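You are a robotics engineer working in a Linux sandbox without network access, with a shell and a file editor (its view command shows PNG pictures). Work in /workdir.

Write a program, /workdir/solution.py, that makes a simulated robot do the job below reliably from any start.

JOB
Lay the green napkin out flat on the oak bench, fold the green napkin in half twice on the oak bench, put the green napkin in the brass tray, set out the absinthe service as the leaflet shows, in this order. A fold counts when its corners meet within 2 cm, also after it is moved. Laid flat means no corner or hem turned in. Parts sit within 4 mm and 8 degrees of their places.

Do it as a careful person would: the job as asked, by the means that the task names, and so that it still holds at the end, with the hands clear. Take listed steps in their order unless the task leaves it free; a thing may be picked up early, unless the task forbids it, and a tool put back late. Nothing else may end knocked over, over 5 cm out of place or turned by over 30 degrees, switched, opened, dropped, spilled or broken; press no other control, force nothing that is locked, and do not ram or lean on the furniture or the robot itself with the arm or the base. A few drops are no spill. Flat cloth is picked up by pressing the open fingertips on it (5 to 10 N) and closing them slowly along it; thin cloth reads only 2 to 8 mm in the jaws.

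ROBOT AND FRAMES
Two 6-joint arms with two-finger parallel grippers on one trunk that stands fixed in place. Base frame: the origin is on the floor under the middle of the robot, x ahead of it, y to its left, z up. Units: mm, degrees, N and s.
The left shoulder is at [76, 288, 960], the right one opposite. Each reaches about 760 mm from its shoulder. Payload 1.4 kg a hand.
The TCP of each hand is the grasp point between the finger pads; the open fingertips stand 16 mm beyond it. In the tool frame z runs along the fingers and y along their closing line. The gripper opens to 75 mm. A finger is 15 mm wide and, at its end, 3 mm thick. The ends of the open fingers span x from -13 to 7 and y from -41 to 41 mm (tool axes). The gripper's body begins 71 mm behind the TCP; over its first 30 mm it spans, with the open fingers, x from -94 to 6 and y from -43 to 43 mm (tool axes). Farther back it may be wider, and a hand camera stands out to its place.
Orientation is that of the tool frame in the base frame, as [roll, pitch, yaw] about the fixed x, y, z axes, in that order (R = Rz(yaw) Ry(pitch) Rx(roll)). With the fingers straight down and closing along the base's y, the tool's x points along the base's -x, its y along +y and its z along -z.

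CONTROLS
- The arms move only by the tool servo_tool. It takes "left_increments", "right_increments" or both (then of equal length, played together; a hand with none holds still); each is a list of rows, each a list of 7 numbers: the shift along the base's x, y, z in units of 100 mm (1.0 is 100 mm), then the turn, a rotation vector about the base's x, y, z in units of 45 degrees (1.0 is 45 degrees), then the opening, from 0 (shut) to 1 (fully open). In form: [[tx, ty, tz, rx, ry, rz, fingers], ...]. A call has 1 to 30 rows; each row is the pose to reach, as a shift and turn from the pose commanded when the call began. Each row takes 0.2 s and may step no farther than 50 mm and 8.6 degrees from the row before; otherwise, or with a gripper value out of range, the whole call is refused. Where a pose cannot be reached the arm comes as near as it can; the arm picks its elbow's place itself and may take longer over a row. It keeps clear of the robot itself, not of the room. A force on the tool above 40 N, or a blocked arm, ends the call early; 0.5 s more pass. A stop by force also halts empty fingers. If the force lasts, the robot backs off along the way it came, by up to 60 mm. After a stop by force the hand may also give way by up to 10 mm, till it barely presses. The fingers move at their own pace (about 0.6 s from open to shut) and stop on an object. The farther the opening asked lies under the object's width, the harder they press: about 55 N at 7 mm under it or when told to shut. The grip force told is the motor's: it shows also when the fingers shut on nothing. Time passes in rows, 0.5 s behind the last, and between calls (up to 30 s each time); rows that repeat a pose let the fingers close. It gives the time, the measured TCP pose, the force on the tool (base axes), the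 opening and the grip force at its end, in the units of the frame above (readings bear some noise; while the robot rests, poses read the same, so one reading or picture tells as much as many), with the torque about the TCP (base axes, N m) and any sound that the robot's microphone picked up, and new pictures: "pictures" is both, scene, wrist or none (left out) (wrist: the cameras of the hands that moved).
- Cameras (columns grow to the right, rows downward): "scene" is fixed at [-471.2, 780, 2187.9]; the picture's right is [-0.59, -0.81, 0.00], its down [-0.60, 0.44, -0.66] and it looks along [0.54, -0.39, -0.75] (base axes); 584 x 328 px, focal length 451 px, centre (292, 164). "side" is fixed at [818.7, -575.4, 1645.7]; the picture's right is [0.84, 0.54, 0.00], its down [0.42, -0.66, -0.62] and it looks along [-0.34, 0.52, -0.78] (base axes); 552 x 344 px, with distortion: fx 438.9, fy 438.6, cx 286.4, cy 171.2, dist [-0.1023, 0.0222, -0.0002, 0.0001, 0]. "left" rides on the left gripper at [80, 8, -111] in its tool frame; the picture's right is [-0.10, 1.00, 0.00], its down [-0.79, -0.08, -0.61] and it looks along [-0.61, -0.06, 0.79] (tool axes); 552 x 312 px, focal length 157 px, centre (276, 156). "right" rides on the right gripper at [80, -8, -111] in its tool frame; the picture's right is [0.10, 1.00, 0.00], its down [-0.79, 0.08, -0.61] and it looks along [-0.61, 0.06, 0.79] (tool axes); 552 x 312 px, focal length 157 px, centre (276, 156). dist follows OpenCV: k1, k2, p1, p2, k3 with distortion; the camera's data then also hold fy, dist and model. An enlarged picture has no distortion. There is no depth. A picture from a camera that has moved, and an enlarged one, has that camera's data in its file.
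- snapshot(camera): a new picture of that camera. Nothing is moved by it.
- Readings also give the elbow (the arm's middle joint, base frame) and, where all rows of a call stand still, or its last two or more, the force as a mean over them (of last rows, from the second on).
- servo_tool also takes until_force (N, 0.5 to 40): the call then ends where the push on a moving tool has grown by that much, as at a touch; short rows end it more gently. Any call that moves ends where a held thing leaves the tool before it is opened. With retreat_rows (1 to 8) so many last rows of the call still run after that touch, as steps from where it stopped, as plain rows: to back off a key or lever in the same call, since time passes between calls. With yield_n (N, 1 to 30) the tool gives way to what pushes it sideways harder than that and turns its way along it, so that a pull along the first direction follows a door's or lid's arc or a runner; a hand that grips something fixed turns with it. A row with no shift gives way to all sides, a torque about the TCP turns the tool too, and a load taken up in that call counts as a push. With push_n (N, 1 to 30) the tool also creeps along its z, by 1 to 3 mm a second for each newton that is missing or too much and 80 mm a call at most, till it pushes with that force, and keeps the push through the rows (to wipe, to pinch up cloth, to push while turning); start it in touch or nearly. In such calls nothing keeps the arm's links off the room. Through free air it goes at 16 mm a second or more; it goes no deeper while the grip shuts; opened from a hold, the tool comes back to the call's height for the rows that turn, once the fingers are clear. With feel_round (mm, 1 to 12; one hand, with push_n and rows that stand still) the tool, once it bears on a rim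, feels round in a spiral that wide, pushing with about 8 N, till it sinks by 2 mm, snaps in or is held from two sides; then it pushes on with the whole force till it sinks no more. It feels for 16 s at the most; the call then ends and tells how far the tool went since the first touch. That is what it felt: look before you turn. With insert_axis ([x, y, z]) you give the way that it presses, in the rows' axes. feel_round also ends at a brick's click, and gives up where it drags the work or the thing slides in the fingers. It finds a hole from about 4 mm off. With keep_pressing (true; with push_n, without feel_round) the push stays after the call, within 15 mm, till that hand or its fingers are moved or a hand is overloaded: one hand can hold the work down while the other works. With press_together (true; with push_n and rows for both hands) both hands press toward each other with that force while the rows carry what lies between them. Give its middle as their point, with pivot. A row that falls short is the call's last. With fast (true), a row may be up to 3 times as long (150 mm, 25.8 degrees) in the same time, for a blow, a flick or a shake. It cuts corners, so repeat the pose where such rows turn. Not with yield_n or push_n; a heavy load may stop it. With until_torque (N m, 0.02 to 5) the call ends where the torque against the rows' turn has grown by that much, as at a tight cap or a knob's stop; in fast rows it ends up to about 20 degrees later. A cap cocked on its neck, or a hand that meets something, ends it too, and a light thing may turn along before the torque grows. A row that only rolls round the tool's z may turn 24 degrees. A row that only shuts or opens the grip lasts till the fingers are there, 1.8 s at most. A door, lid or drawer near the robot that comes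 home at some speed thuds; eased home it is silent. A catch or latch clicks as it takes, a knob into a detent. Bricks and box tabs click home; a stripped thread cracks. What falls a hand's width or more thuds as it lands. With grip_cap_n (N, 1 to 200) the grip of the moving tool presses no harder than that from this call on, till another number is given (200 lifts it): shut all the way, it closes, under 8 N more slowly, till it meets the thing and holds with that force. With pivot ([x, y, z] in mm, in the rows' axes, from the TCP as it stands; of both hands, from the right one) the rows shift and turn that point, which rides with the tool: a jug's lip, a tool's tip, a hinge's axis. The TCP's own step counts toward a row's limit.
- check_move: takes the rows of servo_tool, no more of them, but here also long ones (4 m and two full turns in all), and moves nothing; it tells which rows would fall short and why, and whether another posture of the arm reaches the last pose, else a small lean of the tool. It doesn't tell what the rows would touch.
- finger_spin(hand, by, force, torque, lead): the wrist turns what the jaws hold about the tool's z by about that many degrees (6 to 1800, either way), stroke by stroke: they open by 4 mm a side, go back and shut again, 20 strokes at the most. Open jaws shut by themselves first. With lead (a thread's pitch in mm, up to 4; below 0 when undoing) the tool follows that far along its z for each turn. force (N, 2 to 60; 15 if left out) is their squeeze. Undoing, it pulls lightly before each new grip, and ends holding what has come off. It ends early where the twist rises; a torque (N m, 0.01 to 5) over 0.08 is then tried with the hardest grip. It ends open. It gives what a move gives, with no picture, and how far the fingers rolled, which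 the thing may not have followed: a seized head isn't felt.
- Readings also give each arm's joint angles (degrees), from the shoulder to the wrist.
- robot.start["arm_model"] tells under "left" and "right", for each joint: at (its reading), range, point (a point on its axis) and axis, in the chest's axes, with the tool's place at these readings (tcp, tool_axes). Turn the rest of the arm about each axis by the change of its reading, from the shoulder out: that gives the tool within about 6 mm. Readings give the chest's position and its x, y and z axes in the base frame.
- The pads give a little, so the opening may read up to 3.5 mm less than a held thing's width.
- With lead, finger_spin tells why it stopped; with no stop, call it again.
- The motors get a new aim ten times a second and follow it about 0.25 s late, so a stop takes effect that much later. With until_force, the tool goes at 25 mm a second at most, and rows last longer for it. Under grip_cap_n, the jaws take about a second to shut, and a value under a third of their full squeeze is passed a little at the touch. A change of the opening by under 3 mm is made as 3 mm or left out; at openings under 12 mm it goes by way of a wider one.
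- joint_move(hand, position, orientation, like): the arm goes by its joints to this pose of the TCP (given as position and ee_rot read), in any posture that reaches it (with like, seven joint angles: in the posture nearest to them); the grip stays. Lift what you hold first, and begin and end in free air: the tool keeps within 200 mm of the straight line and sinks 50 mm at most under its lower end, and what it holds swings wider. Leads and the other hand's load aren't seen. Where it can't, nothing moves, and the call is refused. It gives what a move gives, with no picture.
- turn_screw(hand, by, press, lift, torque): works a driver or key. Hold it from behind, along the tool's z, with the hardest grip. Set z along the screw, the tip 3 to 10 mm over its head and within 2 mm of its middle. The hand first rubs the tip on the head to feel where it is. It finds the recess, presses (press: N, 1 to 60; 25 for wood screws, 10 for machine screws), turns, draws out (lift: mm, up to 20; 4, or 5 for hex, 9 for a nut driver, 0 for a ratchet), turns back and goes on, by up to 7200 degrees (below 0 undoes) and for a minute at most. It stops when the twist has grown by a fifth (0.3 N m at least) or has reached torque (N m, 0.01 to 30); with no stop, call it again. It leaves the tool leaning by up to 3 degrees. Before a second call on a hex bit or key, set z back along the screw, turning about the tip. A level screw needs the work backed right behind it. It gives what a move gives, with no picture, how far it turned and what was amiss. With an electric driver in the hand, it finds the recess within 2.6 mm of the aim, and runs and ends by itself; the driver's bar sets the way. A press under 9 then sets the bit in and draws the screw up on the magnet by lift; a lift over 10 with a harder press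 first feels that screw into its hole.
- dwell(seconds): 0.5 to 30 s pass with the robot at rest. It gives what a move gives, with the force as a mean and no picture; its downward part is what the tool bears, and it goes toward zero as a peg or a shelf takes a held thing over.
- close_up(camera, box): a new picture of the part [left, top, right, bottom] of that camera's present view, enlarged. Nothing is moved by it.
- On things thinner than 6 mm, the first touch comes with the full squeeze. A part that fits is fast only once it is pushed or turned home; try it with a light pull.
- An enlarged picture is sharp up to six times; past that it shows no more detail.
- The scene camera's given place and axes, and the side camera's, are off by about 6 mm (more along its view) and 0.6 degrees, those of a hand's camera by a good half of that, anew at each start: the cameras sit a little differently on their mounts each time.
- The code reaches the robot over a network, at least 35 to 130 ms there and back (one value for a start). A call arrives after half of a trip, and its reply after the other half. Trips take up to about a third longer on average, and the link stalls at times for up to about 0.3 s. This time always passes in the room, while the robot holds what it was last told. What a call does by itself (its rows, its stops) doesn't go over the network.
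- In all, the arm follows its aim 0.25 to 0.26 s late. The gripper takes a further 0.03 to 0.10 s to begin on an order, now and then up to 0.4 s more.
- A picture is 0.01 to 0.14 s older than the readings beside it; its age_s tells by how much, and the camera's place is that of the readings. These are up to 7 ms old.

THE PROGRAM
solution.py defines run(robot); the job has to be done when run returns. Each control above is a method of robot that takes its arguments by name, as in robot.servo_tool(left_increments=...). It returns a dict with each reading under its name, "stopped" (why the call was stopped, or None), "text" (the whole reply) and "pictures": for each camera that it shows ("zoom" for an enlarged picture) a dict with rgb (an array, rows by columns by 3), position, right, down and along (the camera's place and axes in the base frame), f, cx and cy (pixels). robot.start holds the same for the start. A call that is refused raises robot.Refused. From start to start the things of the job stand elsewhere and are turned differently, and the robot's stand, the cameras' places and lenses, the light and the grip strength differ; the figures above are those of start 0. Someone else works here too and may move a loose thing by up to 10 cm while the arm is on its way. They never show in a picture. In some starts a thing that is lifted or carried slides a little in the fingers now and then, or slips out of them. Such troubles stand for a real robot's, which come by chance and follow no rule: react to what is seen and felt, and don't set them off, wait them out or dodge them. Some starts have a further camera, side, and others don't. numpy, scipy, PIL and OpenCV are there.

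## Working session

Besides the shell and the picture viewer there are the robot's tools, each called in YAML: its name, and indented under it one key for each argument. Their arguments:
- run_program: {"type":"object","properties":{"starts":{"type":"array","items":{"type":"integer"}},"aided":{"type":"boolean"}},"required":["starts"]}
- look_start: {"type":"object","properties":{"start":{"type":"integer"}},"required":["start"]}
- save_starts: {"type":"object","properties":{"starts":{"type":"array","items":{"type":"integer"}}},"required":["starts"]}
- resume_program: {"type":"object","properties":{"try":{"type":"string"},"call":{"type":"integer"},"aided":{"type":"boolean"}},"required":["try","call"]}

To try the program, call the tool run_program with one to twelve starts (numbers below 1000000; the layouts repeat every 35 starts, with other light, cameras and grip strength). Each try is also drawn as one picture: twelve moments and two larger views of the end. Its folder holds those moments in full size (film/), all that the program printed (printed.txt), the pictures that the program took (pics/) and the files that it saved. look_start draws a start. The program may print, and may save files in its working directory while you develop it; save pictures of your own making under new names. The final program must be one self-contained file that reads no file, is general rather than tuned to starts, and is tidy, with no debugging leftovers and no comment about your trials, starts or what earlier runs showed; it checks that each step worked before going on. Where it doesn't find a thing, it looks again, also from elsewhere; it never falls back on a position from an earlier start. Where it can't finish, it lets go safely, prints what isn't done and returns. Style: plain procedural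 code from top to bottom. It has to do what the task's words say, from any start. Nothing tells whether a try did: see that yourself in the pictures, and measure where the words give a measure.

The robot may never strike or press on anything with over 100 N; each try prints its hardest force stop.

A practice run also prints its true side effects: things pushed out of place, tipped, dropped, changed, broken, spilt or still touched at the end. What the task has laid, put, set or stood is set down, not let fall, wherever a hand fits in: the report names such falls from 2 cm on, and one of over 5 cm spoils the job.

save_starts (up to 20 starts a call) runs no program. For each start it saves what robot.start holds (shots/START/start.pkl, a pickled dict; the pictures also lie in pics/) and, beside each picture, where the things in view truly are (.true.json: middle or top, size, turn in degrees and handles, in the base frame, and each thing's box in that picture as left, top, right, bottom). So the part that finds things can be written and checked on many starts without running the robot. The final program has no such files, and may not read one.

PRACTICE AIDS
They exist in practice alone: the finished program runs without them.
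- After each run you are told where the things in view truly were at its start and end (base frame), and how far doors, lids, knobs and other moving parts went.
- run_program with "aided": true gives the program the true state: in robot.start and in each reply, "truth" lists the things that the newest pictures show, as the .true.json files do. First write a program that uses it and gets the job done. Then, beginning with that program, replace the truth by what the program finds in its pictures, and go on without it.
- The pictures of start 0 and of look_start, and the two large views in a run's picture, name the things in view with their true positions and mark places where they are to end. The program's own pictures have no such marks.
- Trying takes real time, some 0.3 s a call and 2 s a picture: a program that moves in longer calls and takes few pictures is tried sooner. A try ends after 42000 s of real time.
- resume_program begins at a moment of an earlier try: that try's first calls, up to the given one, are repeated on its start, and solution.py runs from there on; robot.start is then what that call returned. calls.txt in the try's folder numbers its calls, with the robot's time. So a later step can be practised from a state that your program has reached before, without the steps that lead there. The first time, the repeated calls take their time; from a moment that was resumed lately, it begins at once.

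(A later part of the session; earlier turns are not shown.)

View /workdir/view/z.png

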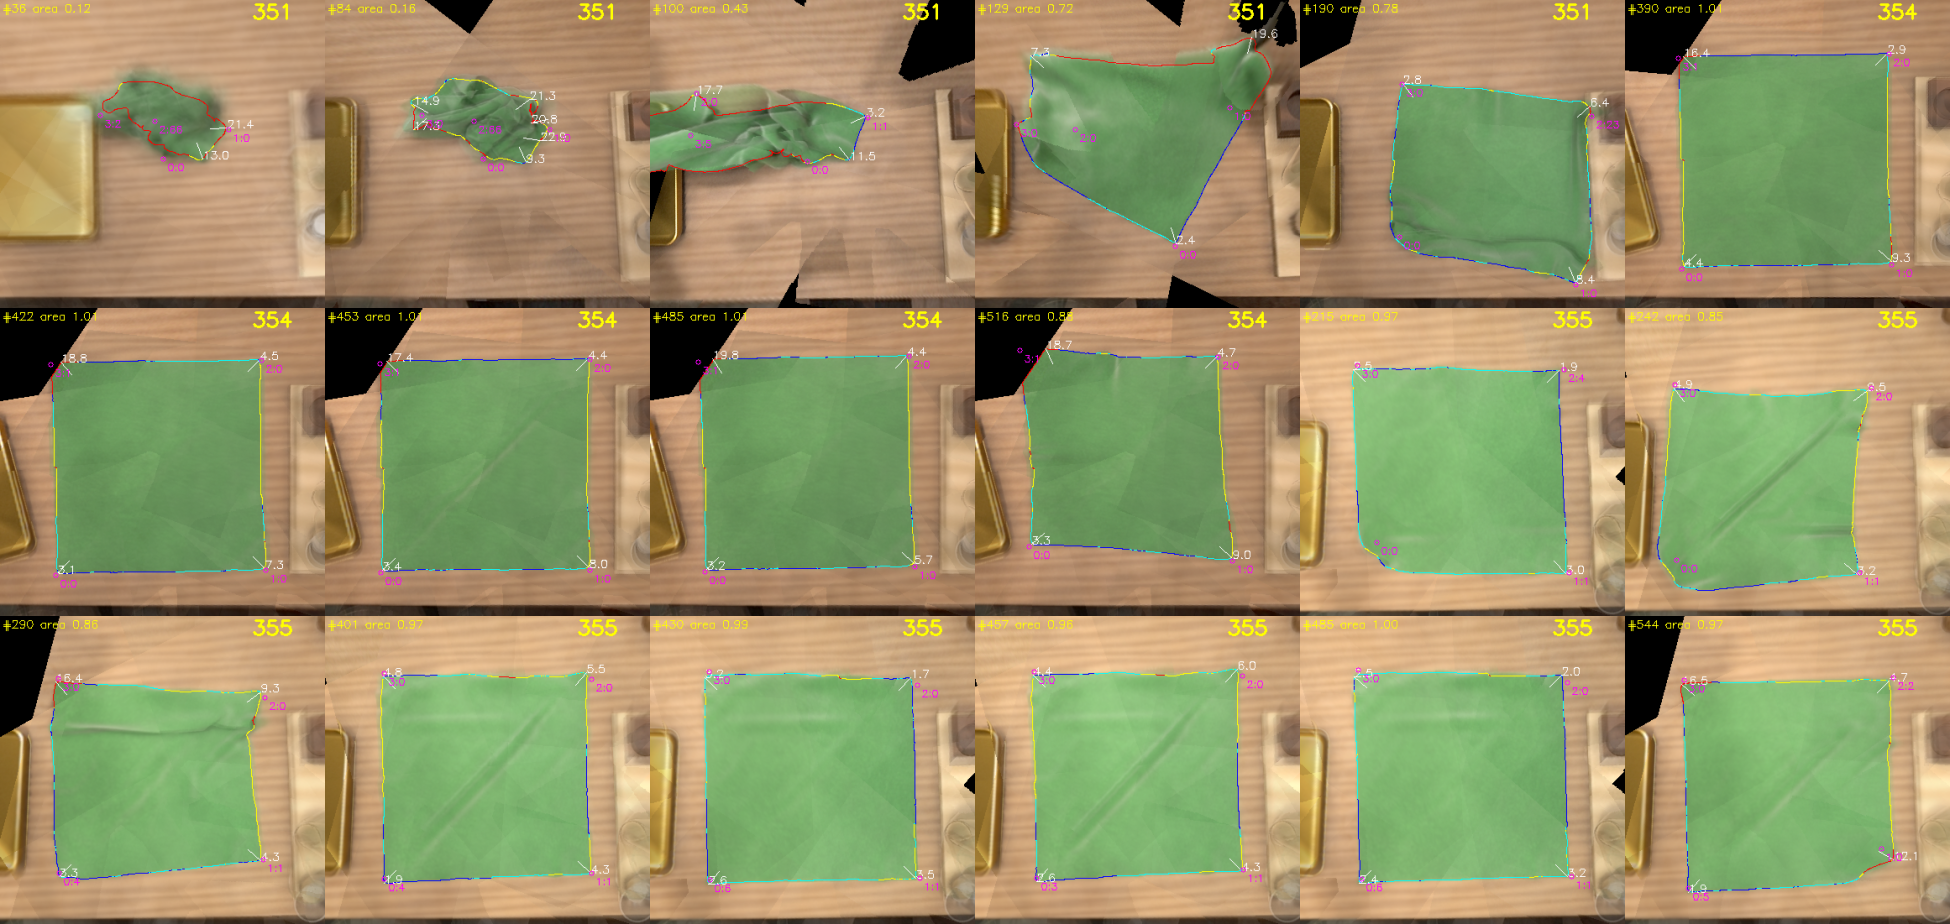

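```bash
cd /workdir/dev; python3 sp.py 6 320 100_start358@:-2 100_start360@:-2 2>&1 | tail -1; cd ../runs; for r in 100_start358 100_start360; do echo == $r; grep -E '^(triangle|taut|dragged|free|   corners|   take|!!|   snap|   bite|== pass)' $r/dev.txt | sed 's/\[\[/ /;s/\], \[/ | /g;s/, / /g;s/\]\]/ ;/; s/ lean.*//; s/\.0//g' | cut -c1-90 | head -32; done; cat ../dev/sp.py
```

```text
== 100_start358
== pass 60 heap 1 0
   bite 1.7 True
dragged #141  428 113 736 | 518 11 736 | 471 341 738 | 471 336 742 ; 0.24 879
   corners [([524 14] 115 1.6) ([454 36] 43 12)]
   take 15 right
taut 350 #178  340 -59 903 | 357 -68 1024 | 397 202 903 | 369 307 911 ; 0.18 1092
triangle #183  434 -51 736 | 562 -73 739 | 444 198 736 | 433 302 737 ; 0.4 803
   corners [([439 303] -46 3.8) ([600 301] -128 4.4) ([437 -29] 33 9) ([642 -133] 114 25)]
   corners [([440 304] -46 2.3) ([437 -29] 33 9) ([589 299] -128 11.6) ([642 -133] 114 25)
   take 0 left
taut 360 #213  344 42 992 | 393 -63 1073 | 434 147 886 | 438 337 1097 ; 0.27 1147
free #224  333 18 737 | 274 -126 735 | 453 123 736 | 307 342 736 ; 0.63 768
== pass 90 pair -1 10.24
   take 6 left
taut 213 #268  404 120 808 | 359 -1 973 | 448 71 1015 | 396 245 1001 ; 0.15 1138
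free #279  250 122 736 | 480 -13 735 | 540 74 736 | 510 264 737 ; 0.68 766
== pass 40 pair -1 1362420975053014
   take 77 left
taut 220 #312  367 108 813 | 359 -9 974 | 438 90 1015 | 383 232 1027 ; 0.19 1140
free #325  259 118 736 | 446 -27 735 | 553 43 736 | 498 280 737 ; 0.65 767
== pass 110 heap 1 0
   take 10 left
dragged #360  368 367 840 | 390 235 751 | 387 -4 737 | 441 239 736 ; 0.25 871
   corners [([393 0] 64 2.5) ([452 22] 142 10.6)]
   take 0 right
taut 377 #397  378 310 1038 | 386 56 897 | 365 -155 1035 | 408 126 826 ; 0.13 1090
triangle #402  554 318 736 | 416 54 741 | 555 -159 765 | 399 117 737 ; 0.48 801
   corners [([620 316] -139 8) ([579 337] -80 8.7) ([596 -167] 90 17.3) ([639 -137] 142 18
   corners [([573 325] -76 12.5) ([614 332] -130 14.2) ([596 -167] 90 17.3) ([639 -137] 14
   take 0 left
taut 253 #429  498 264 901 | 390 215 1067 | 395 -51 1057 | 419 248 1068 ; 0.16 1140
free #440  535 304 750 | 229 204 735 | 213 -64 738 | 266 263 737 ; 0.48 758
== 100_start360
== pass 60 heap 1 0
   bite 0 False
   bite 2 True
dragged #123  426 122 736 | 519 20 736 | 547 306 736 | 512 309 752 ; 0.25 887
   corners [([448 38] 47 8.9) ([527 20] 120 16.3) ([553 306] 161 23)]
   corners [([528 22] 121 2.1) ([447 39] 46 8.1) ([552 307] 157 12.1) ([399 374] 42 20.5)]
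   take 15 right
taut 351 #164  337 22 811 | 357 -65 1011 | 428 201 926 | 424 335 946 ; 0.22 1084
triangle #169  306 21 736 | 547 -77 736 | 465 201 736 | 527 243 736 ; 0.56 792
   corners [([318 20] 19 2.3) ([586 -145] 77 18.4) ([659 -98] 166 18.8) ([651 287] -133 19
   take 23 left
!! call 178 None ['left hand out of reach approached as far as the arm can: row 4 (row 4: 
!! call 179 None ['left hand out of reach approached as far as the arm can: row 1 (row 1: 
!! call 181 None ['left hand out of reach approached as far as the arm can: row 1 (row 1: 
taut 238 #196  391 182 922 | 382 -1 1065 | 412 151 850 | 408 293 932 ; 0.18 1132
free #209  353 219 736 | 245 -6 738 | 526 134 738 | 426 313 736 ; 0.49 768
== pass 90 heap 1 0
   take 0 left
dragged #248  330 -1 736 | 353 243 736 | 377 377 853 | 292 209 736 ; 0.32 875
   corners [([339 3] 96 5.2) ([396 701] -50 16.4) ([509 700] -144 17.8) ([447 378] -155 23
   take 0 right
taut 399 #275  364 -107 1042 | 398 111 859 | 377 334 1064 | 343 102 840 ; 0.21 1083
triangle #280  562 -108 754 | 417 108 736 | 562 299 736 | 364 101 744 ; 0.47 792
   corners [([376 99] 1 3.2) ([656 307] -151 18.6) ([612 -165] 79 18.9) ([659 -150] 147 19
   take 3 left
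taut 274 #305  376 -32 1104 | 405 244 1117 | 419 299 840 | 407 261 1091 ; 0.21 1144
free #316  257 -86 736 | 320 237 736 | 551 308 736 | 256 283 740 ; 0.54 763
!! call 434 None ["right hand out of reach approached as far as the arm can: row 9 (row 9:
import sys
from common import *
cols=int(sys.argv[1]); w=int(sys.argv[2]); fs=[]
for a in sys.argv[3:]:
    run,_,sl=a.partition('@'); fs+=eval("sorted(glob.glob(f'/workdir/runs/{run}*/s0*.png'))["+(sl or ':')+"]")
ims=[cv2.imread(f)[...,::-1] for f in fs]
save('z',tile([cv2.resize(i,(w,int(w*i.shape[0]/i.shape[1])),interpolation=cv2.INTER_AREA) for i in ims],cols))
```

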